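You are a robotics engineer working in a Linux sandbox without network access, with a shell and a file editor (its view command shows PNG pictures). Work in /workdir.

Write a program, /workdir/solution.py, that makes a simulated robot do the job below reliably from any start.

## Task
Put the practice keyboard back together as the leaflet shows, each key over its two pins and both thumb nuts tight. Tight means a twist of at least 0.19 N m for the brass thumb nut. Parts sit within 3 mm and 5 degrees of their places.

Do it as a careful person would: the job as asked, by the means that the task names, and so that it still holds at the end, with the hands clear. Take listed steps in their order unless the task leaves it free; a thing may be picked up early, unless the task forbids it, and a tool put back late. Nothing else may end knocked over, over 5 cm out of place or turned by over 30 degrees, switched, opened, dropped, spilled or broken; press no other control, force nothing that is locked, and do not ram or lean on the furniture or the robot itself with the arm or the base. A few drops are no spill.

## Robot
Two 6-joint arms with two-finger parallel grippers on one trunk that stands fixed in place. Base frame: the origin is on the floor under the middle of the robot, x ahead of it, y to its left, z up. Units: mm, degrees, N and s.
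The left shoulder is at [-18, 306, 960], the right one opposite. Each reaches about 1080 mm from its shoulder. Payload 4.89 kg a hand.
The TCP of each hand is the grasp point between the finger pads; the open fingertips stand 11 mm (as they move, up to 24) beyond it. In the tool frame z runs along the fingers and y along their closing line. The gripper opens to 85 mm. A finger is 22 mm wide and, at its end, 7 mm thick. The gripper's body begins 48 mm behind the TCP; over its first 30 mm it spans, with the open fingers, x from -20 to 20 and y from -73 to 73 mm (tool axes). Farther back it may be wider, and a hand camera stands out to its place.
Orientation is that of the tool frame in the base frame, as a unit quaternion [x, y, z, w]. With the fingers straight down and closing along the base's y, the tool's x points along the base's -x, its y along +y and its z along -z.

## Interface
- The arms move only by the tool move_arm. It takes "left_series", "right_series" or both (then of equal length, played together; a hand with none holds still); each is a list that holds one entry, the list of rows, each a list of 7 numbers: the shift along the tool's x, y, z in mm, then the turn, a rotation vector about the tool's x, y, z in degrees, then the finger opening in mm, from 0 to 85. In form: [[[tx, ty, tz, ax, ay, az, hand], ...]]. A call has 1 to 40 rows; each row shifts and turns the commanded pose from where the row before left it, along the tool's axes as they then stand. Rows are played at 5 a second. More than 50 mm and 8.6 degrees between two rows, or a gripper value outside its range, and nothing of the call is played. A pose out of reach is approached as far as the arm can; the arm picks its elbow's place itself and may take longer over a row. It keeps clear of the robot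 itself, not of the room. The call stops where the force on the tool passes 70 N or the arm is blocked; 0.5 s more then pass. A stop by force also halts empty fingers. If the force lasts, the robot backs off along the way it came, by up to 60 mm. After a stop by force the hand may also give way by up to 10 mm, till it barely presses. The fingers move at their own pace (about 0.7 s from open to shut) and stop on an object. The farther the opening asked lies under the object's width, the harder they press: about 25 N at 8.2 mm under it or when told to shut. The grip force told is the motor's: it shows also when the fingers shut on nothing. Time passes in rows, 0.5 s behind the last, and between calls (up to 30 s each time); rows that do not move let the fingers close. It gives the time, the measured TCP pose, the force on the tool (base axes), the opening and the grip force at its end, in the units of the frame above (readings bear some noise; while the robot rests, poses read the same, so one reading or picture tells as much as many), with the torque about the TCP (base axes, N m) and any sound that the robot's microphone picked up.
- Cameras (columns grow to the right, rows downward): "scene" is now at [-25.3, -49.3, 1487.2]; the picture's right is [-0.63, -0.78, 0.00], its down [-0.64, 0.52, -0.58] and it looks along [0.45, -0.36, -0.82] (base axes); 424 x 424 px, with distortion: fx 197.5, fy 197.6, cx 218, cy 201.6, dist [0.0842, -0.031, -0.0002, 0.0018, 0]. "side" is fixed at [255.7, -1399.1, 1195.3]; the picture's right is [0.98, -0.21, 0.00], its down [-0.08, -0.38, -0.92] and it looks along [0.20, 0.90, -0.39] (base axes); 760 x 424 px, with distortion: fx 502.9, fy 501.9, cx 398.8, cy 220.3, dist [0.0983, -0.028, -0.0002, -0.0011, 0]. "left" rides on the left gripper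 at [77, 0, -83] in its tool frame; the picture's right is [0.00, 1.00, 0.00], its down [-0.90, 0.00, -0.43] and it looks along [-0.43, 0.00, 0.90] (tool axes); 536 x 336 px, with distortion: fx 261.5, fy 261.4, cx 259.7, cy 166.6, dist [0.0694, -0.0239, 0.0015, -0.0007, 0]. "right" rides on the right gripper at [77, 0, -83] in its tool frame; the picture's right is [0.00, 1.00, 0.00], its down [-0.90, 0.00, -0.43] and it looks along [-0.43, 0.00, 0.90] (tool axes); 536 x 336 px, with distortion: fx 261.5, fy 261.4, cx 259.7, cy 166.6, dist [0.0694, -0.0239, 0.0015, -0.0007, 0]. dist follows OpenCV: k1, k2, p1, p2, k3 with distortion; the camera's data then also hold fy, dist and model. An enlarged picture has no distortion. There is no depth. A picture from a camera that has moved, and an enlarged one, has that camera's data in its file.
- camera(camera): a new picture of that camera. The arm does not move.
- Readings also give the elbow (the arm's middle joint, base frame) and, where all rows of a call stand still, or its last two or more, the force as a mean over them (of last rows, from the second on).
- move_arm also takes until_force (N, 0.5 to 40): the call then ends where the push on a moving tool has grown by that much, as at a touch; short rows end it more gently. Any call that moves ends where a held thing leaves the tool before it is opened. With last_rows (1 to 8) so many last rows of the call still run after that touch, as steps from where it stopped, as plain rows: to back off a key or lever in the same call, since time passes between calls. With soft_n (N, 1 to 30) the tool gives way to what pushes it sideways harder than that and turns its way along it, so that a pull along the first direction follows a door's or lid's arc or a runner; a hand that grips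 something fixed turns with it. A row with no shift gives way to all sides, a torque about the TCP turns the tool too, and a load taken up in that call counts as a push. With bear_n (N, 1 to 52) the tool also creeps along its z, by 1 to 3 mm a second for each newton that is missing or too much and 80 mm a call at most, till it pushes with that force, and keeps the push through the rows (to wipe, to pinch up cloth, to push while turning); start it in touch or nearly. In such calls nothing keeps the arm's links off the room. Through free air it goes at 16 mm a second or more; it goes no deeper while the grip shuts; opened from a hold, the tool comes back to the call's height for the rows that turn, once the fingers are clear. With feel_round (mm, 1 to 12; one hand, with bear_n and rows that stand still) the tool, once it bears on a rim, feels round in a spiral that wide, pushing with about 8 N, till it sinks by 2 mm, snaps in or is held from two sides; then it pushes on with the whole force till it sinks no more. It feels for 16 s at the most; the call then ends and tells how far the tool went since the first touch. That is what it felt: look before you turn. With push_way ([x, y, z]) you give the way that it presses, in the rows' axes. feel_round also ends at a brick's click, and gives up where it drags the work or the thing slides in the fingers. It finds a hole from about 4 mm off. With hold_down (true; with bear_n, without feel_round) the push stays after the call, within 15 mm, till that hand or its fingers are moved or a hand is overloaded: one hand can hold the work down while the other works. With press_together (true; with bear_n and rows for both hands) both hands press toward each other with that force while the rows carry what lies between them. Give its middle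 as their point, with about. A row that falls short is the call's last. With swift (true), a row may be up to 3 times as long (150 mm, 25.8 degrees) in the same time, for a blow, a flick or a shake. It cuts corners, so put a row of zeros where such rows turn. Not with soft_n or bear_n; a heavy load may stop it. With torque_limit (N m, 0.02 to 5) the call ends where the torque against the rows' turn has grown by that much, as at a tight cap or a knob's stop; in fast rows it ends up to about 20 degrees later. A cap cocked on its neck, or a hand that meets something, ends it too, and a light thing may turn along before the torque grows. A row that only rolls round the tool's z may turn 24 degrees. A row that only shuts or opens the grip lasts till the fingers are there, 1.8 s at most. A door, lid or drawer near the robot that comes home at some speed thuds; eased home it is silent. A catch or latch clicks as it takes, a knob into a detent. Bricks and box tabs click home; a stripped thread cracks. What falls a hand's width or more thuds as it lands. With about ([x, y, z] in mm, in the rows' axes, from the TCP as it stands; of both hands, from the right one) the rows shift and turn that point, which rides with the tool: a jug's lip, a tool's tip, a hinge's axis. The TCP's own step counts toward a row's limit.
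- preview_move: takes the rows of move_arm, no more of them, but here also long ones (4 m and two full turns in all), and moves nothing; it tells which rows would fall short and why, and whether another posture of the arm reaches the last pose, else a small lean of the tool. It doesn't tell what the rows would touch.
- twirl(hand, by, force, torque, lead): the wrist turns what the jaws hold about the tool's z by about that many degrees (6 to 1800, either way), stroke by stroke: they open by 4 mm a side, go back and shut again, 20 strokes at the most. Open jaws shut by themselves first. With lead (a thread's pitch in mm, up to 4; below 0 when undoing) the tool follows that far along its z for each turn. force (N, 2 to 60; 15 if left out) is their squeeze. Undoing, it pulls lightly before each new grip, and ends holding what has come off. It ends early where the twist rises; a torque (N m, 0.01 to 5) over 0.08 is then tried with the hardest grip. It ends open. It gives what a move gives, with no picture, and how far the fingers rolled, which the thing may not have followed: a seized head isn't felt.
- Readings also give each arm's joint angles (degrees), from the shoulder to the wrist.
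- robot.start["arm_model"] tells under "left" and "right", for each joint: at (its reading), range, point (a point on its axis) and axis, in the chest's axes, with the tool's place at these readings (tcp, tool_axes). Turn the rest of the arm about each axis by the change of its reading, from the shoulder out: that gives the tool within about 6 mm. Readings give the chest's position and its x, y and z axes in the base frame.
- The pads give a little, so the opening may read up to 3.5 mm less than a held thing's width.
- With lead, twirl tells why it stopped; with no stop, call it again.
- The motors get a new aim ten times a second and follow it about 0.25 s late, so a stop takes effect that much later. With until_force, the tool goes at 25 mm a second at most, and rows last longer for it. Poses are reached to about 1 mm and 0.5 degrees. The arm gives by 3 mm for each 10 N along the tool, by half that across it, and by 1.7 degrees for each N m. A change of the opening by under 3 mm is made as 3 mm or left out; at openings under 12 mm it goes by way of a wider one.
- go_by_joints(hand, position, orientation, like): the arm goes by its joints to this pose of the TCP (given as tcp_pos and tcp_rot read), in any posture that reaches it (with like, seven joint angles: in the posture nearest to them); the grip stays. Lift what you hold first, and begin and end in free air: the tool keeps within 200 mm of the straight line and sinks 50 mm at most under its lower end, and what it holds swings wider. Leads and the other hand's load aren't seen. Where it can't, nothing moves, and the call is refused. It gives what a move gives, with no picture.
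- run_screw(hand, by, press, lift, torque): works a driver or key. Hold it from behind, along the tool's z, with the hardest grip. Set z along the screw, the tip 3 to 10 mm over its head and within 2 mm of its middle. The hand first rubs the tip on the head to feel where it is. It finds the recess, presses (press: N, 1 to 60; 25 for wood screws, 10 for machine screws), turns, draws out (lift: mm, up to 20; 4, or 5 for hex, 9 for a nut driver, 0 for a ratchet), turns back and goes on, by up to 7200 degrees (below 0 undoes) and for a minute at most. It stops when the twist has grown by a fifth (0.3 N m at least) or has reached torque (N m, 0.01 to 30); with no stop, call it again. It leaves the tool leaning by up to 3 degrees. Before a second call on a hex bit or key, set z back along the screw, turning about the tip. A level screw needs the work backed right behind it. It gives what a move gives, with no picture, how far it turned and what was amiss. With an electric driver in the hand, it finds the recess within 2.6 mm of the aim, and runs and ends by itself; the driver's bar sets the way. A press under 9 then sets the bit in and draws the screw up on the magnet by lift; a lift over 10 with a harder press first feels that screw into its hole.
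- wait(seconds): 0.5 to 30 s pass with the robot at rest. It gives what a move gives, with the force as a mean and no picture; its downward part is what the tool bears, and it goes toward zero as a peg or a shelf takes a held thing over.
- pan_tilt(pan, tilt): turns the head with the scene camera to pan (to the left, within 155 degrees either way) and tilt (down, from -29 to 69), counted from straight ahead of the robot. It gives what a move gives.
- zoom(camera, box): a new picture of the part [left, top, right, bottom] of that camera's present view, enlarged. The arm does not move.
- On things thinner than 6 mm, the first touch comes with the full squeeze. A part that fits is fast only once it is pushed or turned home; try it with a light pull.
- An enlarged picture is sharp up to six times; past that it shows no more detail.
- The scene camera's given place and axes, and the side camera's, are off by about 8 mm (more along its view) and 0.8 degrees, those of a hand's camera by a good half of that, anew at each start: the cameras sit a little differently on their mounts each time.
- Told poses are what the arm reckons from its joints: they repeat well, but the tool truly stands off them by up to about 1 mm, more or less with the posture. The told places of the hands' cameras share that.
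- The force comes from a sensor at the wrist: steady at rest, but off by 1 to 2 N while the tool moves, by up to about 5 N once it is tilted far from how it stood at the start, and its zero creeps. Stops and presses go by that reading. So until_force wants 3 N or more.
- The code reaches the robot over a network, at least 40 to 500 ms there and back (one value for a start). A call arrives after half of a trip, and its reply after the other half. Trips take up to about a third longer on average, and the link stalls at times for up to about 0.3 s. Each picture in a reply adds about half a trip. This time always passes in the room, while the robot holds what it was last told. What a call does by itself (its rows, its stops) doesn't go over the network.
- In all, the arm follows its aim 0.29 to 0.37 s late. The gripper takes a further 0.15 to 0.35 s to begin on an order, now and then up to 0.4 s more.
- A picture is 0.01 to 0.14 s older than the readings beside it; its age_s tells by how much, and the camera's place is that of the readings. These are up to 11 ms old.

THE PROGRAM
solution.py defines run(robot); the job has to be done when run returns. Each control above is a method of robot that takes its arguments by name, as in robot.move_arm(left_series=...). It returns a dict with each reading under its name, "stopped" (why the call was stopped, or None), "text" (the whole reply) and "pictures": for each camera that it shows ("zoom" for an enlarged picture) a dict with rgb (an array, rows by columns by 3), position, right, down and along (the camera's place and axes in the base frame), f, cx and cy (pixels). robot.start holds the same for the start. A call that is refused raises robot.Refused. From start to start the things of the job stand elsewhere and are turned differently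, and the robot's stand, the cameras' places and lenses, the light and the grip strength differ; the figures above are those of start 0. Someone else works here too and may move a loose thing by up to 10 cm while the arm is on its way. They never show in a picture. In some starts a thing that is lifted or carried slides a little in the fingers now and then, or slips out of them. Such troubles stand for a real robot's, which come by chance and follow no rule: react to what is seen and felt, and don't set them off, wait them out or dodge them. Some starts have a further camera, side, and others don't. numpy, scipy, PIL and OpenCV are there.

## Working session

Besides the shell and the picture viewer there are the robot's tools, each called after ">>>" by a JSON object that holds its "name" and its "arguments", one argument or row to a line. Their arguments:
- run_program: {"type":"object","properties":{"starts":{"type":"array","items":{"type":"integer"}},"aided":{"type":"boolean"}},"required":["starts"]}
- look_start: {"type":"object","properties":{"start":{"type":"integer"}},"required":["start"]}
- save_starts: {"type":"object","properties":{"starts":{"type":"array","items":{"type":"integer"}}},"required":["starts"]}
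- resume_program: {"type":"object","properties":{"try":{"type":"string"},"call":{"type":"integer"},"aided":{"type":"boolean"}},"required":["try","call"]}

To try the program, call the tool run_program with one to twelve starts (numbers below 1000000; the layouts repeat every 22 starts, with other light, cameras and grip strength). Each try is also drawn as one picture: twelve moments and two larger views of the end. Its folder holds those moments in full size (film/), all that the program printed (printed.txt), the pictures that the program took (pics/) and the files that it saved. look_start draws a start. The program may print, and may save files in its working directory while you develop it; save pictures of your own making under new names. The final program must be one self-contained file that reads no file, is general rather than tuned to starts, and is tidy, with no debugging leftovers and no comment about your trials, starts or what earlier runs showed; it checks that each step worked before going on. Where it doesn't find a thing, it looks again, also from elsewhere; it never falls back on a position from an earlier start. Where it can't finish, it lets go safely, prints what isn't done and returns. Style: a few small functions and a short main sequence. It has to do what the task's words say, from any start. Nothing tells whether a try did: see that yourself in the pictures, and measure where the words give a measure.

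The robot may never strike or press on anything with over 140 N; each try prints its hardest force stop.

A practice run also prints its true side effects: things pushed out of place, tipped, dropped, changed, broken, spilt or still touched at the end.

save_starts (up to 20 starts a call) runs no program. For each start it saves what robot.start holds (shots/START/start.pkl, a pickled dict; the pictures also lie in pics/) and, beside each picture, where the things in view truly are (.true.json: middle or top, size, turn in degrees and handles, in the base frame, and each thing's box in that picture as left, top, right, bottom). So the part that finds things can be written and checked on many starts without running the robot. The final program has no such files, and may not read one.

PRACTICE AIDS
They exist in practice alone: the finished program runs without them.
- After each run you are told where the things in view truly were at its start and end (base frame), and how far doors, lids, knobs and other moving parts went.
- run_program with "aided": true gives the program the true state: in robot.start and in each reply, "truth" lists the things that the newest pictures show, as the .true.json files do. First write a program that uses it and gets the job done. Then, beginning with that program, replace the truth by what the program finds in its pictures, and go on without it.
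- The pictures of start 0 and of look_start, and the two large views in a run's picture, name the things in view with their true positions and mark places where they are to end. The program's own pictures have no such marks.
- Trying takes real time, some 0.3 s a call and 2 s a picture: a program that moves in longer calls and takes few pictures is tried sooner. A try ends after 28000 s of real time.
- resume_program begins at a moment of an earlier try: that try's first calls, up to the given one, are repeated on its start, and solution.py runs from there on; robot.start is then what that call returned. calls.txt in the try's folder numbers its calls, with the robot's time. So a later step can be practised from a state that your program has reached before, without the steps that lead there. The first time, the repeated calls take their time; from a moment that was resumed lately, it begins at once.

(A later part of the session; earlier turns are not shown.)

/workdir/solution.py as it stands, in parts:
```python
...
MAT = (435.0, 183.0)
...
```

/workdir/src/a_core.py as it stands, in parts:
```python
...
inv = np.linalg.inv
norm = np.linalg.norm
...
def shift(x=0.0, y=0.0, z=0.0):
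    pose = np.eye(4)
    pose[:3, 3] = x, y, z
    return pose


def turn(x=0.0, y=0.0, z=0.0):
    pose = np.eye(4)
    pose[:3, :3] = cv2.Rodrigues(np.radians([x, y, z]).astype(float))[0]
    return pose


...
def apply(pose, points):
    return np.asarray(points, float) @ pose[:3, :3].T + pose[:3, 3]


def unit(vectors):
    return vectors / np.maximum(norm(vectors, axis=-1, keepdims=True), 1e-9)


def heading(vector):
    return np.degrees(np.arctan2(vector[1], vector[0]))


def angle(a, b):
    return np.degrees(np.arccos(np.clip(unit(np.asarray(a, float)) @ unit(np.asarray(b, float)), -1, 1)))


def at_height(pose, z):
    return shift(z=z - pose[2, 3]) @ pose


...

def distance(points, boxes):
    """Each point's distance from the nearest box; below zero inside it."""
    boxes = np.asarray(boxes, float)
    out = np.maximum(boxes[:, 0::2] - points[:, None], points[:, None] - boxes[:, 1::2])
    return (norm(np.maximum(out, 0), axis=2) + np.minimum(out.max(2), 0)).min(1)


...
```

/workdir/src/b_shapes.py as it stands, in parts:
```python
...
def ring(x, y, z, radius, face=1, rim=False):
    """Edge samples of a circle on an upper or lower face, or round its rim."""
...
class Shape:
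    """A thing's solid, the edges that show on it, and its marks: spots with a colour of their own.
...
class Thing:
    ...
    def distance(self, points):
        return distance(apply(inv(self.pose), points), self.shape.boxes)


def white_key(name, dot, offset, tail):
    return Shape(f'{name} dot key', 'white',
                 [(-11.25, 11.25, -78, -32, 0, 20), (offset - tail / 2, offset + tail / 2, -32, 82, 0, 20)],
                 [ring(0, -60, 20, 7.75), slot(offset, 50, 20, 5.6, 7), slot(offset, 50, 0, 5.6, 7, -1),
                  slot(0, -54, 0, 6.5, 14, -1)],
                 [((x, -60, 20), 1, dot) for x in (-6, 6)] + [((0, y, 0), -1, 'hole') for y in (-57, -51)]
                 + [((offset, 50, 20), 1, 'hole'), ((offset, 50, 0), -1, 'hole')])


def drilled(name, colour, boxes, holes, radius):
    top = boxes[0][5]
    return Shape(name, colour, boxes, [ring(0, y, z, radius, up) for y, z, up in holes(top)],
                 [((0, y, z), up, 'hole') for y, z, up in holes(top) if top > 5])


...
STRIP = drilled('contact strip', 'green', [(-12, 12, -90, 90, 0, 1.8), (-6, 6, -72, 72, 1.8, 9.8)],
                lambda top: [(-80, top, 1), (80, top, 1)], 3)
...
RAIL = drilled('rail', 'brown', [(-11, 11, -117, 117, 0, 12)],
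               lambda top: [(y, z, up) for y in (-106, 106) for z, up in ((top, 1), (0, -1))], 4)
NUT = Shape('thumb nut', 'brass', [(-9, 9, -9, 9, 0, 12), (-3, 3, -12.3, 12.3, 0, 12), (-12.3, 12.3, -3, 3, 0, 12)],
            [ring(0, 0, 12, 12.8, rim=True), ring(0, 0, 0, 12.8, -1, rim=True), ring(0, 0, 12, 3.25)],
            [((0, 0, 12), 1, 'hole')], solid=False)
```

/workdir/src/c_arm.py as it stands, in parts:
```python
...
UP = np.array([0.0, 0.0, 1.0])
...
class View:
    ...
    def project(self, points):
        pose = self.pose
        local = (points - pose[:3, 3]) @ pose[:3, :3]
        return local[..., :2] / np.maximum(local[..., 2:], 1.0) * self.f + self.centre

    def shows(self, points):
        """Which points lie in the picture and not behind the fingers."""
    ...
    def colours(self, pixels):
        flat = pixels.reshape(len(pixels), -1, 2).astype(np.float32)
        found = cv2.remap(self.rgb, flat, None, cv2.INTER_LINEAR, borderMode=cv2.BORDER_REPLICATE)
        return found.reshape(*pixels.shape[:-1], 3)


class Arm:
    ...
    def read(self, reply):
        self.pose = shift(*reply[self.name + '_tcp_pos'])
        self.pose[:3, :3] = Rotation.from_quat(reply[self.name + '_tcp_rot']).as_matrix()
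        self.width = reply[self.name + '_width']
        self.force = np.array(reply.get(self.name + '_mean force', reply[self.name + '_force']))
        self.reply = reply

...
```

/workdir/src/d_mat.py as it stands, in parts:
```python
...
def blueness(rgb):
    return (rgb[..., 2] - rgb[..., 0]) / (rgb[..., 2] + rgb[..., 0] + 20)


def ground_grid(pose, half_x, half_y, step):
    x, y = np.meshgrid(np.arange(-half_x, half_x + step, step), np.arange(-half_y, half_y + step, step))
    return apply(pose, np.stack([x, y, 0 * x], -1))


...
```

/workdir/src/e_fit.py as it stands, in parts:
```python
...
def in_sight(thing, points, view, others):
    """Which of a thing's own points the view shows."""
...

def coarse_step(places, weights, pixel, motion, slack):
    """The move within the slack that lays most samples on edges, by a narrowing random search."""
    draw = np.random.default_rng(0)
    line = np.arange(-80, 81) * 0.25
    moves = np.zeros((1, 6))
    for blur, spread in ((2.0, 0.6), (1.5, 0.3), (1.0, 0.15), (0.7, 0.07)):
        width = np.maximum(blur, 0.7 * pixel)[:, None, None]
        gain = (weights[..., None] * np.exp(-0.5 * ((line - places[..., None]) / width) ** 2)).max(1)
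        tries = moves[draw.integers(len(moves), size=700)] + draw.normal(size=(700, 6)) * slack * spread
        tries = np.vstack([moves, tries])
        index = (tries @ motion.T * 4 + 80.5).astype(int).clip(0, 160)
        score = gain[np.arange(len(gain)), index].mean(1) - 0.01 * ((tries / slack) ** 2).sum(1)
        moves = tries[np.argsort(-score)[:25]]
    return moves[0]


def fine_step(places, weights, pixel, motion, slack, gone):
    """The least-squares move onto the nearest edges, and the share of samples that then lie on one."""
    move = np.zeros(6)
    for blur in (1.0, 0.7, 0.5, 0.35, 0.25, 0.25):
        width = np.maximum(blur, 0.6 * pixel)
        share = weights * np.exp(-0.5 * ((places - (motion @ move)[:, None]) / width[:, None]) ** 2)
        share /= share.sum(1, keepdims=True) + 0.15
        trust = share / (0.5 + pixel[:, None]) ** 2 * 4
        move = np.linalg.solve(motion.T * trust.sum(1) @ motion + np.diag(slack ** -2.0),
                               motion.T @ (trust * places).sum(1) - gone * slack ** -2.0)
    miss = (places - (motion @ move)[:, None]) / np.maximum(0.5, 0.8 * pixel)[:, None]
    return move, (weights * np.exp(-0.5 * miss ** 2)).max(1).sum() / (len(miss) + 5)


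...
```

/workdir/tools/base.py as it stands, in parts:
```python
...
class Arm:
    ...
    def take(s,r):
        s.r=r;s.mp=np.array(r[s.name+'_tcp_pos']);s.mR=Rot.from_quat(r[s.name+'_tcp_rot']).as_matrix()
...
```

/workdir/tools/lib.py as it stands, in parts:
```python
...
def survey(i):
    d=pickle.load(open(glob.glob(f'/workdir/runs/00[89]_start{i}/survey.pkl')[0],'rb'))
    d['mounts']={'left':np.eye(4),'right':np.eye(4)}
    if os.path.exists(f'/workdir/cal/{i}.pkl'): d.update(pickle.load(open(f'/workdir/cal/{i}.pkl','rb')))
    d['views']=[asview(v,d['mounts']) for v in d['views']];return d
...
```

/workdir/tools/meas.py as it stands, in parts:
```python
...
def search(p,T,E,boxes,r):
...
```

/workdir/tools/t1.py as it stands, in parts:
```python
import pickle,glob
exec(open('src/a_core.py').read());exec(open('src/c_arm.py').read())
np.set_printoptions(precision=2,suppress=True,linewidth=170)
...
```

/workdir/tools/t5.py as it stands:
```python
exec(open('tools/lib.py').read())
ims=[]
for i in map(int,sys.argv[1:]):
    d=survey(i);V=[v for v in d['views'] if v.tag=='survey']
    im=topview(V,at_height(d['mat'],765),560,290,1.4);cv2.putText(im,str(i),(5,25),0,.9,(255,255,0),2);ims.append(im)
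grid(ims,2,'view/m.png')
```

View /workdir/view/m.png

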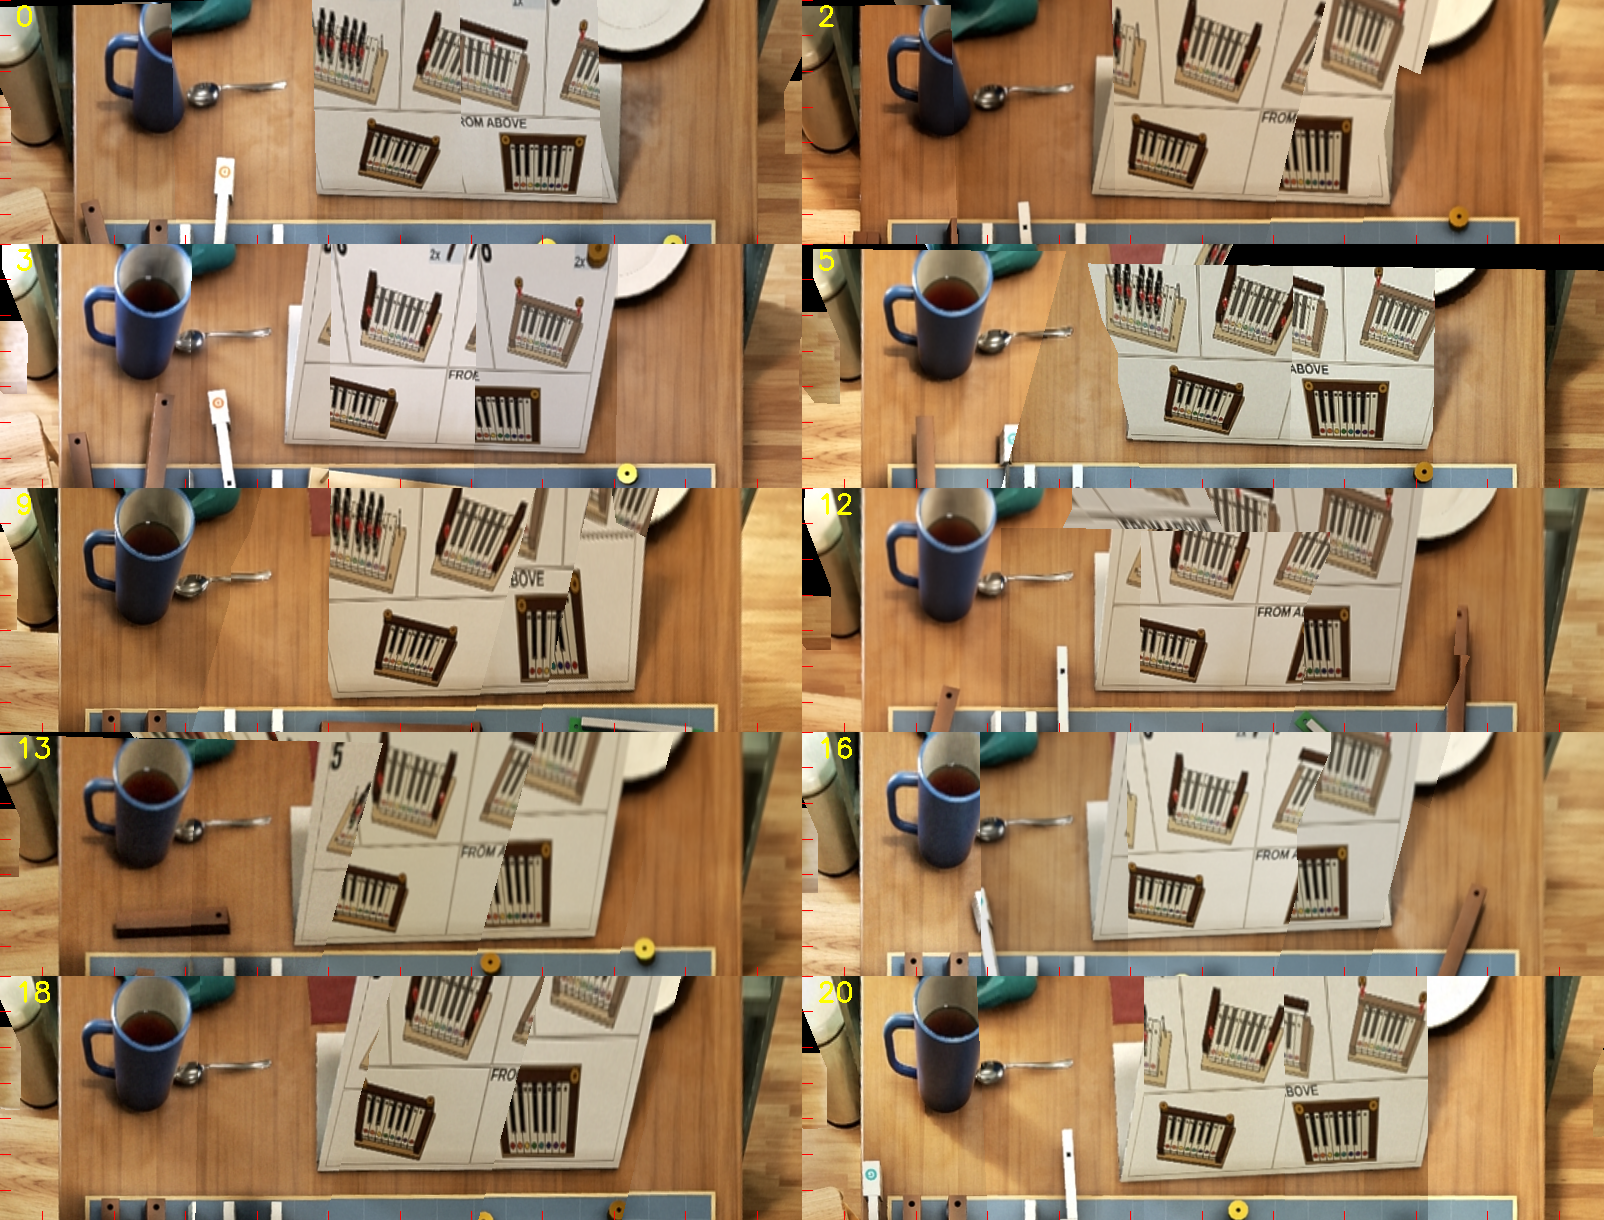

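```bash
cd /workdir
cat > src/f_find.py <<'E'
# ---------------------------------------------------------------- finding things

HUES = {'red': 0, 'orange': 32, 'yellow': 56, 'green': 130, 'teal': 180, 'blue': 228, 'purple': 290}
ROLLS = (0, 90, -90, 180)


def has_colour(rgb, colour):
    """Tells the kit's colours in a picture that is balanced on the mat."""
    red, yellow = (np.log((rgb[..., k] + 5) / (rgb[..., k + 1] + 5)) for k in (0, 1))
    light = rgb.max(-1)
    return {'white': (light > 130) & (abs(red) < 0.11) & (abs(yellow) < 0.2),
            'black': (light < 60) & (abs(red) < 0.2) & (yellow > -0.12) | (light < 25),
            'brown': (red > 0.22) & (red < 1.0) & (red > yellow - 0.03),
            'green': (red < -0.3) & (yellow > 0.15),
            'brass': (yellow > 0.7) & (yellow > 3 * red) & (light > 50),
            'red': (red > 0.7) & (yellow < 0.35)}[colour]


def colour_votes(views, grid, colour):
    """For each point of the grid, the share of the views in which it has that colour."""
    votes, count = np.zeros((2, *grid.shape[:2]), np.float32)
    for view in views:
        shown = view.shows(grid.reshape(-1, 3)).reshape(votes.shape)
        rgb = view.colours(view.project(grid))
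        mat = rgb[shown & (blueness(rgb) > 0.01) & (rgb.min(2) > 40) & (rgb.max(2) < 220)]
        if len(mat) > 300:
            votes += shown & has_colour(rgb / np.percentile(mat, 60, axis=0) * (100, 125, 150), colour)
            count += shown
    return votes / np.maximum(count, 1)


def patches(votes, grid, width, length):
    """Level poses of the rectangles of that size that the votes fill best."""
    step = norm(grid[0, 1] - grid[0, 0])
    x, y = np.meshgrid(*[np.arange(-int(length * 0.65 / step) - 4, int(length * 0.65 / step) + 5) * step] * 2)
    yaws, scores = np.arange(0, 180, 4.0), []
    for c, s in zip(np.cos(np.radians(yaws)), np.sin(np.radians(yaws))):
        out = np.maximum(abs(c * x + s * y) - width / 2, abs(c * y - s * x) - length / 2)
        inside, rim = out < 0, (out > 2) & (out < 10)
        scores.append(cv2.filter2D(votes, -1, inside / inside.sum() - 0.7 * rim / rim.sum()))
    best, yaws = np.max(scores, 0), yaws[np.argmax(scores, 0)] + heading(grid[0, 1] - grid[0, 0])
    while best.max() > 0.12:
        at = np.unravel_index(best.argmax(), best.shape)
        pose = shift(*grid[at]) @ turn(z=yaws[at])
        yield pose
        best[(abs(apply(inv(pose), grid)[..., :2]) < (width / 2 + 5, length * 0.7)).all(2)] = 0


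def marks_match(thing, views, others):
    """From -1 to 1: whether the holes and dots that should be in sight are there."""
    total, count = 0.0, 0.5
    for view, (point, face, colour) in itertools.product(views, thing.shape.marks):
        pair = np.array([point, np.subtract(point, (0, 15 * np.sign(point[1]), 0))])
        facing = unit(apply(inv(thing.pose), view.pose[:3, 3]) - point)[2] * face
        if facing > 0.25 and in_sight(thing, pair, view, others).all():
            spot, plain = view.colours(view.project(apply(thing.pose, pair))) + 10
            r, g, b = spot / plain
            tint = np.array([r - (g + b) / 2, 0.866 * (g - b)])
            if colour == 'hole':
                match = np.clip((0.8 - g) * 5, -1, 1) * min(1.0, plain.max() / 80)
            else:
                off = (heading(tint) - HUES[colour] + 180) % 360 - 180
                match = 2 * np.exp(-(off / 22) ** 2) * min(1.0, norm(tint) / 0.1) - 1
            total, count = total + match * facing, count + facing
    return total / count


def ground_height(mat, point):
    return mat[2, 3] - MAT.size[2] * (abs(apply(inv(mat), point)[:2]) > MAT.size[:2] / 2).any()


def recognise(patch, shapes, rolls, views, mat, others=()):
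    """The shape, and the way it lies, that explains a patch best, with a score of about 1 for a clear match."""
    found = []
    for shape, roll, yaw in itertools.product(shapes, rolls, (0, 180)):
        rise = shape.size[0 if roll % 180 else 2] / 2
        pose = at_height(patch, ground_height(mat, patch[:3, 3]) + rise) @ turn(z=yaw) @ turn(y=roll)
        guess = Thing(shape, pose @ shift(*-shape.middle))
        level = (abs(apply(inv(mat), patch[:3, 3])[:2]) < MAT.size[:2] / 2 - 20).all()
        slack = np.array([5, 6, 1.5, 0.5, 1.5, 3] if level else [5, 6, 4, 3, 12, 3])
        thing, support = fit(guess, views, slack[[2, 1, 0, 5, 4, 3]] if roll % 180 else slack, others, 2)
        found.append((support + 0.3 * marks_match(thing, views, others), thing))
    return max(found, key=lambda pair: pair[0])


def discover(shapes, views, mat, known):
    """Finds as many of the wanted parts as the views show, apart from the known things."""
    found, shapes = [], list(shapes)
    grid = ground_grid(mat @ shift(0, 30, 9), 510, 290, 2.5)
    for colour, (rolls, enough) in itertools.product({s.colour: 0 for s in shapes}, ((ROLLS[:1], 0.85), (ROLLS, 0.6))):
        wanted = [shape for shape in shapes if shape.colour == colour]
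        if not wanted:
            continue
        votes = colour_votes(views, grid, colour)
        for thing in known + found:
            votes[thing.distance(grid.reshape(-1, 3)).reshape(votes.shape) < 3] = 0
        for length in sorted({shape.size[1] for shape in wanted}, reverse=True):
            alike = [shape for shape in wanted if shape.size[1] == length]
            for patch in itertools.islice(patches(votes, grid, alike[0].size[0], length), len(alike) + 4):
                if not alike or any(thing.distance(patch[None, :3, 3]) < 3 for thing in found):
                    continue
                near = sorted(views, key=lambda view: norm(view.pose[:3, 3] - patch[:3, 3]) / view.f)
                near = [view for view in near if view.shows(patch[None, :3, 3])][:4]
                score, thing = recognise(patch, dict.fromkeys(alike), rolls, near, mat, known + found)
                thing.score = score
                if score > enough:
                    found.append(thing)
                    alike.remove(thing.shape)
                    shapes.remove(thing.shape)
                elif DEBUG: print('   rejected', thing.shape.name, round(score, 2), apply(inv(mat), thing.middle))
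    return found


def spot_frame(views, mat):
    """Finds the key frame by its red felts."""
    grid = ground_grid(mat @ shift(z=29), 500, 260, 2.5)
    for patch in itertools.islice(patches(colour_votes(views, grid, 'red'), grid, 58, 188), 1):
        guesses = [at_height(patch, mat[2, 3] + 3) @ turn(z=yaw) @ shift(y=37) for yaw in (90, -90)]
        frame, support = max((fit(Thing(FRAME, pose), views, (8, 8, 6, 1, 1, 2), searches=2) for pose in guesses),
                             key=lambda pair: pair[1])
        return frame, support
    return None, 0.0


E
echo "DEBUG=True" >> tools/lib.py
cat > tools/t12.py <<'E'
exec(open('tools/lib.py').read())
ALL=KEYS+[BLACK]*5+[STRIP,CHEEK,CHEEK,RAIL,NUT,NUT]
ims=[]
for i in map(int,sys.argv[1:]):
    d=survey(i);V=[v for v in d['views'] if v.tag=='survey' and v.arm in d['frames']];mat=d['matfit'];t0=time.time()
    F,s=spot_frame(V,mat)
    leaf=Thing(Shape('l',None,[(-165,335,205,400,-9,100)]),mat)
    found=discover(ALL,V,mat,[F,leaf]);miss=list(ALL);bad=[]
    for t in found:
        miss.remove(t.shape);c=[x for x in d['truth'] if x['name']==t.shape.name]
        if c and t.shape is not CHEEK:
            x=min(c,key=lambda x:norm(t.middle-x['centre']));e=norm(t.middle-x['centre']);dy=(heading(t.pose[:3,1])-90-x['yaw']+180)%360-180
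            if t.shape is STRIP: dy=dy%180-90
            if e>3 or abs(dy)>2: bad.append((t.shape.name,round(e),round(dy)))
    print(i,'frame %.2f'%s,'%.1fs'%(time.time()-t0),'missing',[m.name for m in miss],'bad',bad,'low',[(t.shape.name[:6],'%.2f'%t.score) for t in found if t.score<.85],'tilt',[(t.shape.name[:6],round(angle(t.pose[:3,2],UP))) for t in found if angle(t.pose[:3,2],UP)>6])
    pickle.dump([(t.shape.name,t.pose) for t in [F]+found],open(f'cal/found{i}.pkl','wb'))
E
python tools/t12.py 0 1 2
```

```text
   rejected black key 0.72 [ 276.2  -106.36   16.03]
   rejected black key 0.69 [ 324.25 -106.79   15.77]
   rejected black key 0.72 [ 227.93 -106.51   16.34]
   rejected black key 0.72 [ 180.03 -106.46   16.36]
   rejected black key 0.72 [ 372.39 -106.69   15.55]
   rejected black key 0.3 [-341.39   71.05   17.35]
   rejected black key 0.26 [-430.65 -218.3     6.11]
   rejected black key 0.33 [-400.15   98.36   17.95]
   rejected black key 0.4 [271.96  56.76  20.25]
   rejected contact strip 0.79 [348.97   1.98   4.85]
   rejected contact strip 0.49 [351.4   -9.37   4.68]
   rejected contact strip 0.17 [229.01  -3.32   5.58]
   rejected contact strip 0.2 [209.31 -24.46   3.65]
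   rejected contact strip 0.24 [447.68  35.28  -3.7 ]
   rejected thumb nut 0.65 [203.85 147.21   6.5 ]
   rejected thumb nut 0.64 [382.04 152.19   6.51]
0 frame 0.86 17.0s missing [] bad [] low [('black ', '0.72'), ('black ', '0.69'), ('black ', '0.72'), ('black ', '0.72'), ('black ', '0.72'), ('contac', '0.79'), ('thumb ', '0.78'), ('thumb ', '0.77')] tilt [('thumb ', 179), ('thumb ', 180)]
   rejected orange dot key 0.38 [178.74 199.82  -2.79]
   rejected red dot key 0.3 [ 68.66 203.38  -5.14]
   rejected orange dot key 0.13 [-178.81  317.22    0.55]
   rejected blue dot key 0.35 [-65.32 198.52  -1.2 ]
   rejected teal dot key 0.21 [290.77 188.51  14.43]
   rejected purple dot key 0.22 [280.67  13.66  10.88]
   rejected purple dot key 0.33 [178.16 204.23  -0.5 ]
   rejected teal dot key 0.3 [ 63.62 190.37   8.77]
   rejected purple dot key 0.1 [-178.18  316.88    3.18]
   rejected teal dot key 0.53 [-63.7  198.01   7.19]
   rejected purple dot key 0.41 [280.54 190.59   9.22]
   rejected purple dot key 0.26 [281.24   5.73   7.01]
   rejected black key 0.66 [ 276.1  -106.2    15.76]
   rejected black key 0.68 [ 227.62 -106.24   16.03]
   rejected black key 0.69 [ 324.27 -107.05   16.02]
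   rejected black key 0.68 [ 372.67 -106.73   15.31]
   rejected black key 0.38 [-300.29 -218.57    4.84]
   rejected black key 0.67 [ 194.99 -108.19   16.1 ]
   rejected black key 0.35 [284.5   74.06  14.61]
   rejected black key 0.33 [ 247.87 -156.58   16.35]
   rejected black key 0.38 [390.63  55.41  14.9 ]
   rejected black key 0.38 [-300.29 -218.57    4.84]
   rejected contact strip 0.81 [290.04  15.23   4.76]
   rejected contact strip 0.48 [234.96  12.3    8.74]
   rejected contact strip 0.27 [392.15  28.05   6.27]
   rejected contact strip 0.18 [170.31  35.87   5.43]
   rejected contact strip 0.24 [372.07  -5.98   2.24]
   rejected cheek block 0.19 [-441.98  157.2    16.44]
   rejected cheek block -0.0 [462.98  34.42   6.41]
   rejected thumb nut 0.53 [165.15 160.45   6.24]
   rejected thumb nut 0.5 [314.3  188.94   6.46]
   rejected thumb nut 0.18 [163.   193.16  10.21]
1 frame 0.83 27.5s missing ['teal dot key', 'purple dot key'] bad [] low [('black ', '0.66'), ('black ', '0.68'), ('black ', '0.69'), ('black ', '0.68'), ('black ', '0.67'), ('contac', '0.81'), ('thumb ', '0.69'), ('thumb ', '0.68')] tilt [('thumb ', 179), ('thumb ', 176)]
   rejected purple dot key 0.24 [300.46  14.17   9.92]
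   rejected black key 0.66 [ 276.11 -106.62   15.91]
   rejected black key 0.68 [ 228.   -106.29   16.09]
   rejected black key 0.64 [ 324.36 -106.67   15.29]
   rejected black key 0.69 [ 180.08 -106.29   16.03]
   rejected black key 0.66 [ 372.28 -106.08   15.51]
   rejected black key 0.2 [-480.49 -224.02    8.45]
   rejected black key 0.3 [ -20.62 -218.5     6.46]
   rejected black key 0.28 [-307.51 -217.51    1.6 ]
   rejected black key 0.32 [281.35  60.28  14.59]
   rejected contact strip 0.81 [290.15  15.29   4.59]
   rejected contact strip 0.54 [232.88  13.79   6.52]
   rejected contact strip 0.17 [398.48  27.67   3.98]
   rejected contact strip 0.13 [169.81  36.4    2.84]
   rejected contact strip 0.31 [153.57  14.62   3.86]
   rejected cheek block 0.2 [-460.57   81.7     9.18]
   rejected cheek block 0.09 [-364.78   90.6    18.47]
   rejected cheek block 0.07 [404.2   58.53  16.53]
   rejected cheek block 0.5 [-452.47   73.3     2.96]
   rejected cheek block 0.41 [-357.24   95.54   13.84]
   rejected cheek block 0.38 [-419.57  312.03    2.01]
   rejected cheek block 0.25 [-465.84   60.09    8.16]
   rejected cheek block 0.21 [-359.6   311.57   11.61]
   rejected thumb nut 0.51 [355.51 180.76   5.96]
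   rejected thumb nut 0.63 [192.37 130.34   6.49]
   rejected thumb nut 0.51 [355.45 180.58   6.08]
   rejected thumb nut 0.09 [370.65 183.98   3.  ]
2 frame 0.81 20.5s missing ['cheek block'] bad [] low [('black ', '0.66'), ('black ', '0.68'), ('black ', '0.64'), ('black ', '0.69'), ('black ', '0.66'), ('contac', '0.81'), ('thumb ', '0.68'), ('thumb ', '0.79')] tilt [('thumb ', 178), ('thumb ', 178)]
```

```bash
cd /workdir; cat > tools/t13.py <<'E'
exec(open('tools/lib.py').read())
ims=[]
for a in sys.argv[1:]:
    i,c=a.split(':');d=survey(int(i));V=[v for v in d['views'] if v.tag=='survey' and v.arm in d['frames']];mat=d['matfit']
    G=ground_grid(mat @ shift(0, 30, 9), 510, 290, 2.5);t0=time.time();v=colour_votes(V,G,c);t1=time.time();P=list(itertools.islice(patches(v,G,22,160),5));print(t1-t0,time.time()-t1)
    ims.append(np.repeat(v[::-1,:,None]*255,3,2))
grid(ims,3,'view/m.png')
E
python tools/t13.py 1:white 1:black 1:brown 2:brown 13:brown 12:brown 5:brown 3:brass 5:brass
```

```text
0.7035491466522217 0.18198609352111816
0.6276819705963135 0.19348788261413574
0.628359317779541 0.19246220588684082
0.6081581115722656 0.1969282627105713
0.6054208278656006 0.19430279731750488
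0.6645660400390625 0.19900774955749512
0.6218218803405762 0.19591069221496582
0.6300146579742432 0.1799914836883545
0.617462158203125 0.1905672550201416
```

View /workdir/view/m.png

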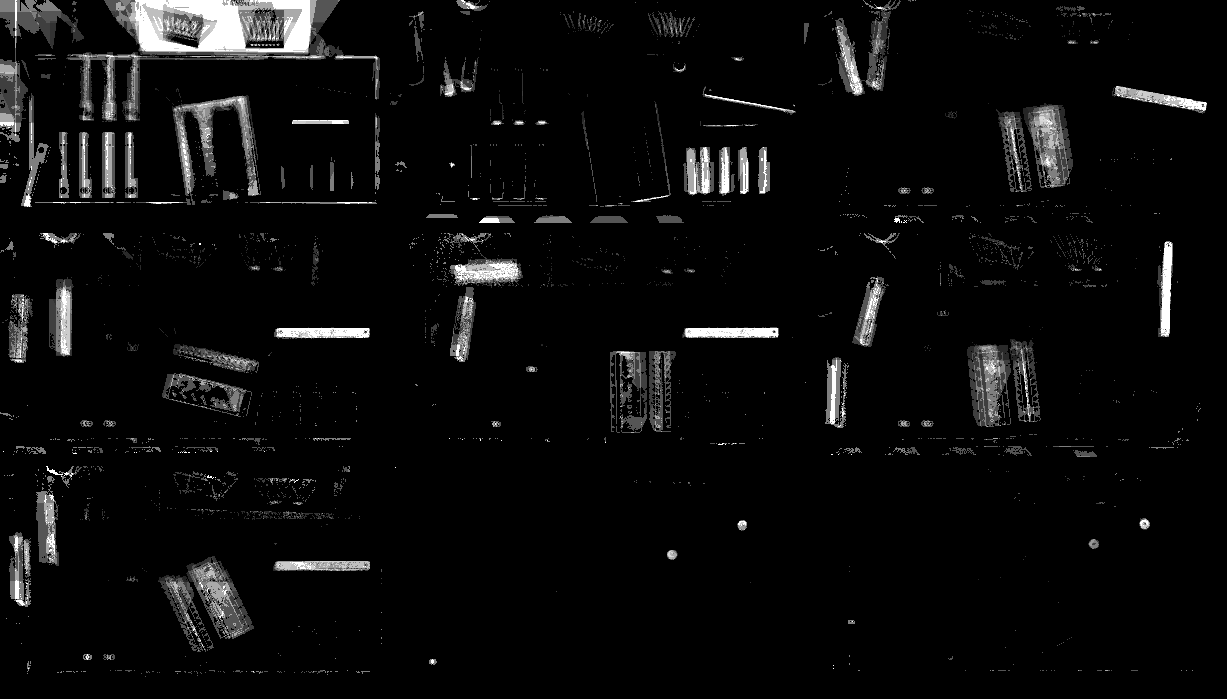

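```bash
cd /workdir; python - <<'E'
s=open('src/f_find.py').read()
s=s.replace("""            votes += shown & has_colour(rgb / np.percentile(mat, 60, axis=0) * (100, 125, 150), colour)
""","""            balanced = rgb / np.percentile(mat, 60, axis=0) * (100, 125, 150)
            balanced[rgb.min(2) > 215] = 255
            votes += shown & has_colour(balanced, colour)
""")
a=s.index("def discover");b=s.index("def spot_frame")
s=s[:a]+'''def discover(shapes, views, mat, known):
    """Finds as many of the wanted parts as the views show, apart from the known things."""
    found = []
    for colour, length in sorted({(shape.colour, shape.size[1]) for shape in shapes}, reverse=True):
        alike = [shape for shape in shapes if (shape.colour, shape.size[1]) == (colour, length)]
        grid = ground_grid(mat @ shift(0, 35, alike[0].size[2] / 2 - 2), 510, 280, 2.5)
        votes = colour_votes(views, grid, colour)
        for thing in known + found:
            votes[thing.distance(grid.reshape(-1, 3)).reshape(votes.shape) < 4] = 0
        spots = list(itertools.islice(patches(votes, grid, alike[0].size[0], length), len(alike) + 4))
        for (rolls, enough), patch in itertools.product(((ROLLS[:1], 0.85), (ROLLS, 0.5)), spots):
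            middle = patch[None, :3, 3]
            if alike and all(thing.distance(middle) > 3 for thing in found):
                near = sorted((view for view in views if view.shows(middle)), key=lambda v: norm(v.pose[:3, 3] - middle))
                score, thing = recognise(patch, dict.fromkeys(alike), rolls, near[:4], mat, known + found)
                thing.score = score
                if score > enough and all(thing.distance(other.middle[None]) > 1 for other in known + found):
                    found.append(thing)
                    alike.remove(thing.shape)
                elif DEBUG and enough < .8: print('   rejected', thing.shape.name, round(score, 2), apply(inv(mat), thing.middle))
    return found


'''+s[b:]
s=s.replace("""    for shape, roll, yaw in itertools.product(shapes, rolls, (0, 180)):
""","""    for shape, roll, yaw in itertools.product(shapes, rolls, (0, 180)):
        if yaw and shape in (STRIP, RAIL, NUT) or roll == 180 and shape in (RAIL, NUT):
            continue
""").replace("[5, 6, 1.5, 0.5, 1.5, 3] if level else [5, 6, 4, 3, 12, 3]","[6, 8, 1.5, 0.5, 1.5, 2.5] if level else [7, 9, 4, 3, 12, 2.5]")
open('src/f_find.py','w').write(s)
s=open('src/b_shapes.py').read()
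s=s.replace("""            [((0, 0, 12), 1, 'hole')], solid=False)""","""            solid=False)""")
open('src/b_shapes.py','w').write(s)
E
sed -i 's/(-165,335,205,400,-9,100)/(-165,335,203,400,-9,20)/' tools/t12.py
(python tools/t12.py 0 1 2 3 4 5 6 7 8 9 10 > /tmp/a.txt &  python tools/t12.py 11 12 13 14 15 16 17 18 19 20 21 > /tmp/b.txt; wait); cat /tmp/a.txt /tmp/b.txt | sed "s/[(']//g; s/black , /k/g; s/thumb , /n/g; s/contac, /s/g"
```

```text
0 frame 0.86 28.7s missing [] bad [contact strip, 6, 1)] low [s0.80), n0.77), n0.76), k0.71), k0.69), k0.72), k0.72), k0.72)] tilt [s177)]
   rejected black key 0.39 [-312.65 -218.1     7.95]
1 frame 0.83 28.4s missing [] bad [] low [s0.81), n0.69), n0.70), k0.66), k0.68), k0.69), k0.69), k0.66)] tilt []
2 frame 0.81 29.6s missing [] bad [] low [s0.81), cheek , 0.63), n0.71), n0.76), k0.68), k0.66), k0.64), k0.69), k0.65)] tilt [cheek , 16)]
3 frame 0.84 29.4s missing [] bad [contact strip, 7, 0)] low [s0.84), n0.77), n0.75), k0.71), k0.68), k0.71), k0.70), k0.72)] tilt [s179)]
4 frame 0.80 29.3s missing [] bad [] low [s0.81), n0.76), n0.72), k0.67), k0.70), k0.73), k0.71), k0.71)] tilt []
5 frame 0.90 28.9s missing [] bad [] low [s0.84), n0.81), n0.82), k0.75), k0.76), k0.73), k0.79), k0.78)] tilt []
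6 frame 0.70 32.0s missing [] bad [contact strip, 8, 0)] low [green , 0.84), s0.81), n0.59), n0.65), k0.52), k0.54), k0.56), k0.57), k0.55)] tilt [s179)]
   rejected black key 0.24 [-497.65 -223.09   -2.59]
7 frame 0.82 27.6s missing [] bad [black key, 10, 0)] low [s0.81), n0.73), n0.72), k0.71), k0.62), k0.63), k0.64), k0.66)] tilt [k179)]
8 frame 0.86 26.8s missing [] bad [] low [s0.79), n0.72), n0.73), k0.67), k0.69), k0.72), k0.72), k0.71)] tilt []
9 frame 0.89 31.4s missing [] bad [teal dot key, 1, -90)] low [s0.80), n0.79), n0.79), k0.71), k0.72), k0.68), k0.69), k0.73)] tilt [teal d, 88)]
   rejected black key 0.32 [-486.77 -216.72    3.45]
10 frame 0.85 28.0s missing [] bad [] low [s0.80), n0.72), n0.76), k0.70), k0.69), k0.71), k0.70), k0.70)] tilt []
11 frame 0.78 29.0s missing [] bad [] low [s0.80), n0.74), n0.71), k0.63), k0.63), k0.61), k0.62), k0.64)] tilt []
   rejected black key 0.35 [-453.83 -228.66   -1.04]
12 frame 0.85 28.6s missing [] bad [] low [s0.83), n0.78), n0.79), k0.71), k0.73), k0.75), k0.72), k0.70)] tilt []
13 frame 0.78 28.1s missing [] bad [contact strip, 5, 0), black key, 566, 92)] low [s0.62), n0.67), n0.61), k0.59), k0.59), k0.51), k0.62), k0.62)] tilt [s44), k67)]
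14 frame 0.88 32.2s missing [] bad [yellow dot key, 1, -59)] low [s0.83), n0.74), n0.74), k0.73), k0.75), k0.73), k0.76), k0.73)] tilt [yellow, 89)]
15 frame 0.80 32.3s missing [] bad [] low [green , 0.80), s0.83), n0.72), n0.72), k0.68), k0.68), k0.68), k0.68), k0.70)] tilt []
16 frame 0.82 30.2s missing [] bad [] low [s0.81), n0.69), n0.71), k0.65), k0.64), k0.66), k0.66), k0.66)] tilt [teal d, 7)]
17 frame 0.88 29.8s missing [] bad [black key, 1, -170)] low [s0.83), n0.76), n0.76), k0.73), k0.74), k0.78), k0.76), k0.76)] tilt [k90)]
18 frame 0.87 27.8s missing [] bad [] low [s0.81), n0.71), n0.75), k0.68), k0.70), k0.71), k0.72), k0.73)] tilt []
   rejected black key 0.46 [-469.83 -229.79   -3.58]
19 frame 0.80 30.2s missing [] bad [black key, 4, 0)] low [s0.76), n0.64), n0.68), k0.65), k0.60), k0.60), k0.66), k0.62)] tilt []
20 frame 0.85 28.8s missing [] bad [contact strip, 8, 0), black key, 500, 90)] low [s0.81), n0.73), n0.71), k0.57), k0.70), k0.66), k0.71), k0.72)] tilt [s180), k90)]
   rejected teal dot key 0.43 [-271.54  264.14    3.6 ]
   rejected teal dot key 0.16 [-483.6   290.68   -3.59]
   rejected teal dot key 0.27 [280.82  12.62   8.95]
   rejected teal dot key 0.42 [-259.65  189.72   16.55]
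   rejected teal dot key 0.35 [-202.27  -84.25   10.8 ]
21 frame 0.80 28.9s missing [teal dot key] bad [] low [s0.80), n0.69), n0.71), k0.59), k0.58), k0.59), k0.65), k0.65)] tilt []
```

```bash
cd /workdir; python - <<'E'
s=open('src/f_find.py').read()
a=s.index("def marks_match");b=s.index("def spot_frame")
s=s[:a]+'''def marks_match(thing, views, others):
    """From -1 to 1: whether the holes and dots that should be in sight are there."""
    total, count = 0.0, 0.5
    for view, (point, beside, face, colour) in itertools.product(views, thing.shape.marks):
        pair = np.array([point, beside], float)
        facing = unit(apply(inv(thing.pose), view.pose[:3, 3]) - point)[2] * face
        if facing > 0.25 and in_sight(thing, pair, view, others).all():
            spot, plain = view.colours(view.project(apply(thing.pose, pair))) + 10
            r, g, b = spot / plain
            tint = np.array([r - (g + b) / 2, 0.866 * (g - b)])
            if colour == 'hole':
                match = np.clip((0.8 - g) * 5, -1, 1) * min(1.0, plain.max() / 80)
            else:
                off = (heading(tint) - HUES[colour] + 180) % 360 - 180
                match = 2 * np.exp(-(off / 22) ** 2) * min(1.0, norm(tint) / 0.1) - 1
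            total, count = total + match * facing, count + facing
    return total / count


def readings(patch, shapes, rolls, views, mat, others):
    """Each of the shapes fitted to a patch in each way that it may lie, with a score of about 1 for a clear match."""
    found, beyond = [], (abs(apply(inv(mat), patch[:3, 3])[:2]) - MAT.size[:2] / 2).max()
    ground = mat[2, 3] - np.interp(beyond, (-5, 15), (0, MAT.size[2] - 2))
    slack = np.array([6, 8, 1.5, 0.5, 1.5, 2.5] if beyond < -20 else [7, 9, 4, 3, 10, 2.5])
    for shape, roll, yaw in itertools.product(shapes, rolls, (0, 180)):
        if not (yaw and shape in (STRIP, RAIL, NUT) or roll == 180 and shape in (RAIL, NUT)):
            pose = at_height(patch, ground + shape.size[0 if roll % 180 else 2] / 2) @ turn(z=yaw) @ turn(y=roll)
            thing, support = fit(Thing(shape, pose @ shift(*-shape.middle)), views,
                                 slack[[2, 1, 0, 5, 4, 3]] if roll % 180 else slack, others, searches=2)
            found.append((support + 0.3 * marks_match(thing, views, others) - 0.04 * bool(roll), thing))
    return found


def best(scored):
    return max(scored, key=lambda pair: pair[0], default=(0.0, None))


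def discover(shapes, views, mat, known):
    """Finds as many of the wanted parts as the views show, apart from the known things."""
    found = []
    for colour, length in sorted({(shape.colour, shape.size[1]) for shape in shapes}, reverse=True):
        alike = [shape for shape in shapes if (shape.colour, shape.size[1]) == (colour, length)]
        grid = ground_grid(mat @ shift(0, 50, alike[0].size[2] / 2 - 2), 500, 265, 2.5)
        votes = colour_votes(views, grid, colour)
        for thing in known + found:
            votes[thing.distance(grid.reshape(-1, 3)).reshape(votes.shape) < 4] = 0
        spots, scored = list(itertools.islice(patches(votes, grid, alike[0].size[0], length), len(alike) + 3)), []
        for rolls, enough in ((ROLLS[:1], 0.85), (ROLLS[1:], 0.47)):
            for patch in spots:
                middle = patch[None, :3, 3]
                near = sorted((view for view in views if view.shows(middle)), key=lambda v: norm(v.pose[:3, 3] - middle))
                if all(thing.distance(middle) > 3 for thing in found):
                    scored += readings(patch, dict.fromkeys(alike), rolls, near[:4], mat, known + found)
            for score, thing in sorted(scored, key=lambda pair: -pair[0]):
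                thing.score = score
                if score > enough and thing.shape in alike and not any(map(thing.overlaps, known + found)):
                    found.append(thing)
                    alike.remove(thing.shape)
    return found


'''+s[b:]
s=s.replace("""    best, yaws = np.max(scores, 0), yaws[np.argmax(scores, 0)] + heading(grid[0, 1] - grid[0, 0])
    while best.max() > 0.12:
        at = np.unravel_index(best.argmax(), best.shape)""","""    fill, yaws = np.max(scores, 0), yaws[np.argmax(scores, 0)] + heading(grid[0, 1] - grid[0, 0])
    while fill.max() > 0.12:
        at = np.unravel_index(fill.argmax(), fill.shape)""").replace("        best[(abs(apply(inv(pose), grid)","        fill[(abs(apply(inv(pose), grid)").replace("length * 0.7)).all(2)","length * 0.3)).all(2)")
open('src/f_find.py','w').write(s)
s=open('src/b_shapes.py').read()
s=s.replace("""                 [((x, -60, 20), 1, dot) for x in (-6, 6)] + [((0, y, 0), -1, 'hole') for y in (-57, -51)]
                 + [((offset, 50, 20), 1, 'hole'), ((offset, 50, 0), -1, 'hole')])""","""                 [((x, -60, 20), (x, -44, 20), 1, dot) for x in (-6, 6)]
                 + [hole(offset, 50, 20), hole(offset, 50, 0), hole(0, -54, 0)])""")
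a=s.index("def drilled");b=s.index("MAT = ")
s=s[:a]+s[b:]
s=s.replace("def white_key","""def hole(x, y, z):
    return (x, y, z), (x, y - 14 * np.sign(y), z), 1 if z else -1, 'hole'


def white_key""")
a=s.index("STRIP = ");b=s.index("NUT = ")
s=s[:a]+"""STRIP = Shape('contact strip', 'green', [(-12, 12, -90, 90, 0, 1.8), (-6, 6, -72, 72, 1.8, 9.8)],
              [ring(0, y, 1.8, 3) for y in (-80, 80)], [((0, y, 1.8), (0, y / 2, 9.8), 1, 'green') for y in (-86, 86)])
CHEEK = Shape('cheek block', 'brown', [(-11, 11, -78, 82, 0, 34)], [ring(0, 72, 34, 3.8)],
              [hole(0, 72, 34), hole(0, 72, 0), hole(0, -54, 0)])
RAIL = Shape('rail', 'brown', [(-11, 11, -117, 117, 0, 12)], [ring(0, y, 12, 3.8) for y in (-106, 106)],
             [hole(0, y, 12) for y in (-106, 106)])
"""+s[b:]
s=s.replace("""        return distance(apply(inv(self.pose), points), self.shape.boxes)
""","""        return distance(apply(inv(self.pose), points), self.shape.boxes)

    def overlaps(self, other):
        spine = self.shape.middle + np.linspace(-0.35, 0.35, 9)[:, None] * self.shape.size * (0, 1, 0)
        return other.distance(apply(self.pose, spine)).min() < 2
""")
open('src/b_shapes.py','w').write(s)
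E
sed -i "s/if t.score<.85/if t.score<.58/" tools/t12.py
(python tools/t12.py 0 2 6 7 13 > /tmp/a.txt &  python tools/t12.py 17 19 20 21 14 > /tmp/b.txt; wait); cat /tmp/a.txt /tmp/b.txt | sed "s/[(']//g; s/black , /k/g; s/thumb , /n/g; s/contac, /s/g"; python tools/t13.py 21:white 13:black 20:black; python tools/t5.py 21 13; python tools/t13.py 21:white 13:black 20:black; cp view/m.png view/m2.png;  python tools/t5.py 21 20
```

```text
0 frame 0.86 49.3s missing [] bad [] low [] tilt []
2 frame 0.81 43.9s missing [cheek block] bad [] low [] tilt []
6 frame 0.70 50.3s missing [] bad [] low [k0.57), k0.56), k0.54), k0.54), k0.52)] tilt []
7 frame 0.82 40.4s missing [] bad [black key, 9, 0)] low [] tilt [k179)]
13 frame 0.78 41.7s missing [black key] bad [] low [] tilt []
17 frame 0.88 46.7s missing [] bad [black key, 1, -170)] low [] tilt [k90)]
19 frame 0.80 42.9s missing [] bad [black key, 4, 0)] low [] tilt []
20 frame 0.85 45.8s missing [] bad [] low [] tilt []
21 frame 0.80 43.6s missing [] bad [] low [] tilt []
14 frame 0.88 42.2s missing [] bad [yellow dot key, 1, -59)] low [] tilt [yellow, 89)]
0.9252111911773682 0.2110152244567871
0.7269992828369141 0.20542311668395996
0.7109935283660889 0.2065432071685791
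0.7948849201202393 0.26737451553344727
0.7998132705688477 0.21790289878845215
0.7084436416625977 0.21728229522705078
```

```bash
cd /workdir; python -m cProfile -s tottime tools/t12.py 0 | head -30
```

```text
0 frame 0.86 22.6s missing [] bad [] low [] tilt []
         3733970 function calls (3715849 primitive calls) in 23.569 seconds

   Ordered by: internal time

   ncalls  tottime  percall  cumtime  percall filename:lineno(function)
      550    5.589    0.010    7.165    0.013 e_fit.py:48(coarse_step)
   146541    5.245    0.000    5.245    0.000 {method 'reduce' of 'numpy.ufunc' objects}
    15930    1.731    0.000    4.155    0.000 a_core.py:76(blocked)
      315    1.270    0.004    1.270    0.004 {filter2D}
     3516    1.201    0.000    5.850    0.002 e_fit.py:14(edge_profiles)
     5193    0.578    0.000    0.578    0.000 {remap}
    18325    0.533    0.000    0.560    0.000 c_arm.py:41(project)
    35752    0.506    0.000    0.528    0.000 _methods.py:98(_clip)
   102286    0.487    0.000    0.513    0.000 a_core.py:44(apply)
    53681    0.355    0.000    0.355    0.000 {method 'astype' of 'numpy.ndarray' objects}
     1037    0.323    0.000    1.093    0.001 a_core.py:69(distance)
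     3496    0.248    0.000    0.248    0.000 {built-in method scipy.ndimage._nd_image.correlate1d}
    25165    0.234    0.000    0.478    0.000 _linalg.py:557(inv)
    44688    0.227    0.000    0.779    0.000 _linalg.py:2623(norm)
     6140    0.225    0.000    4.463    0.001 c_arm.py:46(shows)
    92/90    0.212    0.002    0.220    0.002 {built-in method _imp.create_dynamic}
      550    0.170    0.000    0.338    0.001 e_fit.py:64(fine_step)
     5330    0.155    0.000    2.234    0.000 e_fit.py:3(in_sight)
     3300    0.154    0.000    0.154    0.000 {method 'argsort' of 'numpy.ndarray' objects}
     7220    0.143    0.000    0.477    0.000 numeric.py:1556(cross)
        7    0.136    0.019    5.010    0.716 f_find.py:19(colour_votes)
     5696    0.133    0.000    0.479    0.000 _methods.py:117(_mean)
    43390    0.116    0.000    0.175    0.000 numeric.py:1420(normalize_axis_tuple)
     1100    0.114    0.000    0.358    0.000 e_fit.py:38(edge_peaks)
```

```bash
cd /workdir; python - <<'E'
s=open('src/a_core.py').read()
a=s.index("def distance")
s=s[:a]+'''def to_walls(points, boxes):
    """The way from each point to the boxes' low and high walls, by axis, box and point."""
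    walls, points = np.asarray(boxes, float).T.copy()[..., None], points.T.copy()[:, None]
    return walls[0::2] - points, walls[1::2] - points


def distance(points, boxes):
    """Each point's distance from the nearest box; below zero inside it."""
    low, high = to_walls(points, boxes)
    out = np.maximum(low, -high)
    return (norm(np.maximum(out, 0), axis=0) + np.minimum(out.max(0), 0)).min(0)


def blocked(points, eye, boxes, grow):
    """Which points the boxes, grown all round, hide from the eye."""
    low, high = to_walls(points, boxes)
    ray = (eye - points + 1e-9).T.copy()[:, None]
    a, b = (low - grow) / ray, (high + grow) / ray
    return (np.maximum(np.minimum(a, b).max(0), 0) < np.minimum(np.maximum(a, b).min(0), 1)).any(0)


'''
open('src/a_core.py','w').write(s)
s=open('src/e_fit.py').read()
a=s.index("def coarse_step");b=s.index("def fine_step")
s=s[:a]+'''def coarse_step(places, weights, pixel, motion, slack):
    """The move within the slack that lays most samples on edges, by a narrowing random search."""
    draw, moves = np.random.default_rng(0), np.zeros((1, 6))
    squares = np.float32(np.arange(-60, 61) / 3 - places.T.copy()[..., None]) ** 2
    for blur, spread in ((2.0, 0.6), (1.5, 0.3), (1.0, 0.15), (0.7, 0.07)):
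        width = np.float32(np.maximum(blur, 0.7 * pixel))[:, None]
        gain = np.exp((np.float32(np.log(weights.T + 1e-6))[..., None] - squares * (0.5 / width ** 2)).max(0))
        tries = moves[draw.integers(len(moves), size=700)] + draw.normal(size=(700, 6)) * slack * spread
        tries = np.vstack([moves, tries])
        index = (np.float32(motion) @ np.float32(3 * tries.T) + 60.5).clip(0, 120).astype(np.int32)
        score = gain.take(index + 121 * np.arange(len(gain))[:, None]).mean(0) - 0.01 * ((tries / slack) ** 2).sum(1)
        moves = tries[np.argsort(-score)[:25]]
    return moves[0]


'''+s[b:]
open('src/e_fit.py','w').write(s)
E
OMP_NUM_THREADS=1 python -m cProfile -s tottime tools/t12.py 0 | head -14
```

```text
0 frame 0.86 15.2s missing [] bad [] low [] tilt []
         3730627 function calls (3712508 primitive calls) in 16.012 seconds

   Ordered by: internal time

   ncalls  tottime  percall  cumtime  percall filename:lineno(function)
   146526    2.169    0.000    2.169    0.000 {method 'reduce' of 'numpy.ufunc' objects}
      550    1.999    0.004    3.128    0.006 e_fit.py:48(coarse_step)
      315    1.334    0.004    1.334    0.004 {filter2D}
     3516    1.186    0.000    5.315    0.002 e_fit.py:14(edge_profiles)
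    15925    1.039    0.000    1.649    0.000 a_core.py:82(blocked)
     5193    0.551    0.000    0.551    0.000 {remap}
    18325    0.535    0.000    0.562    0.000 c_arm.py:41(project)
   102252    0.490    0.000    0.516    0.000 a_core.py:44(apply)
```

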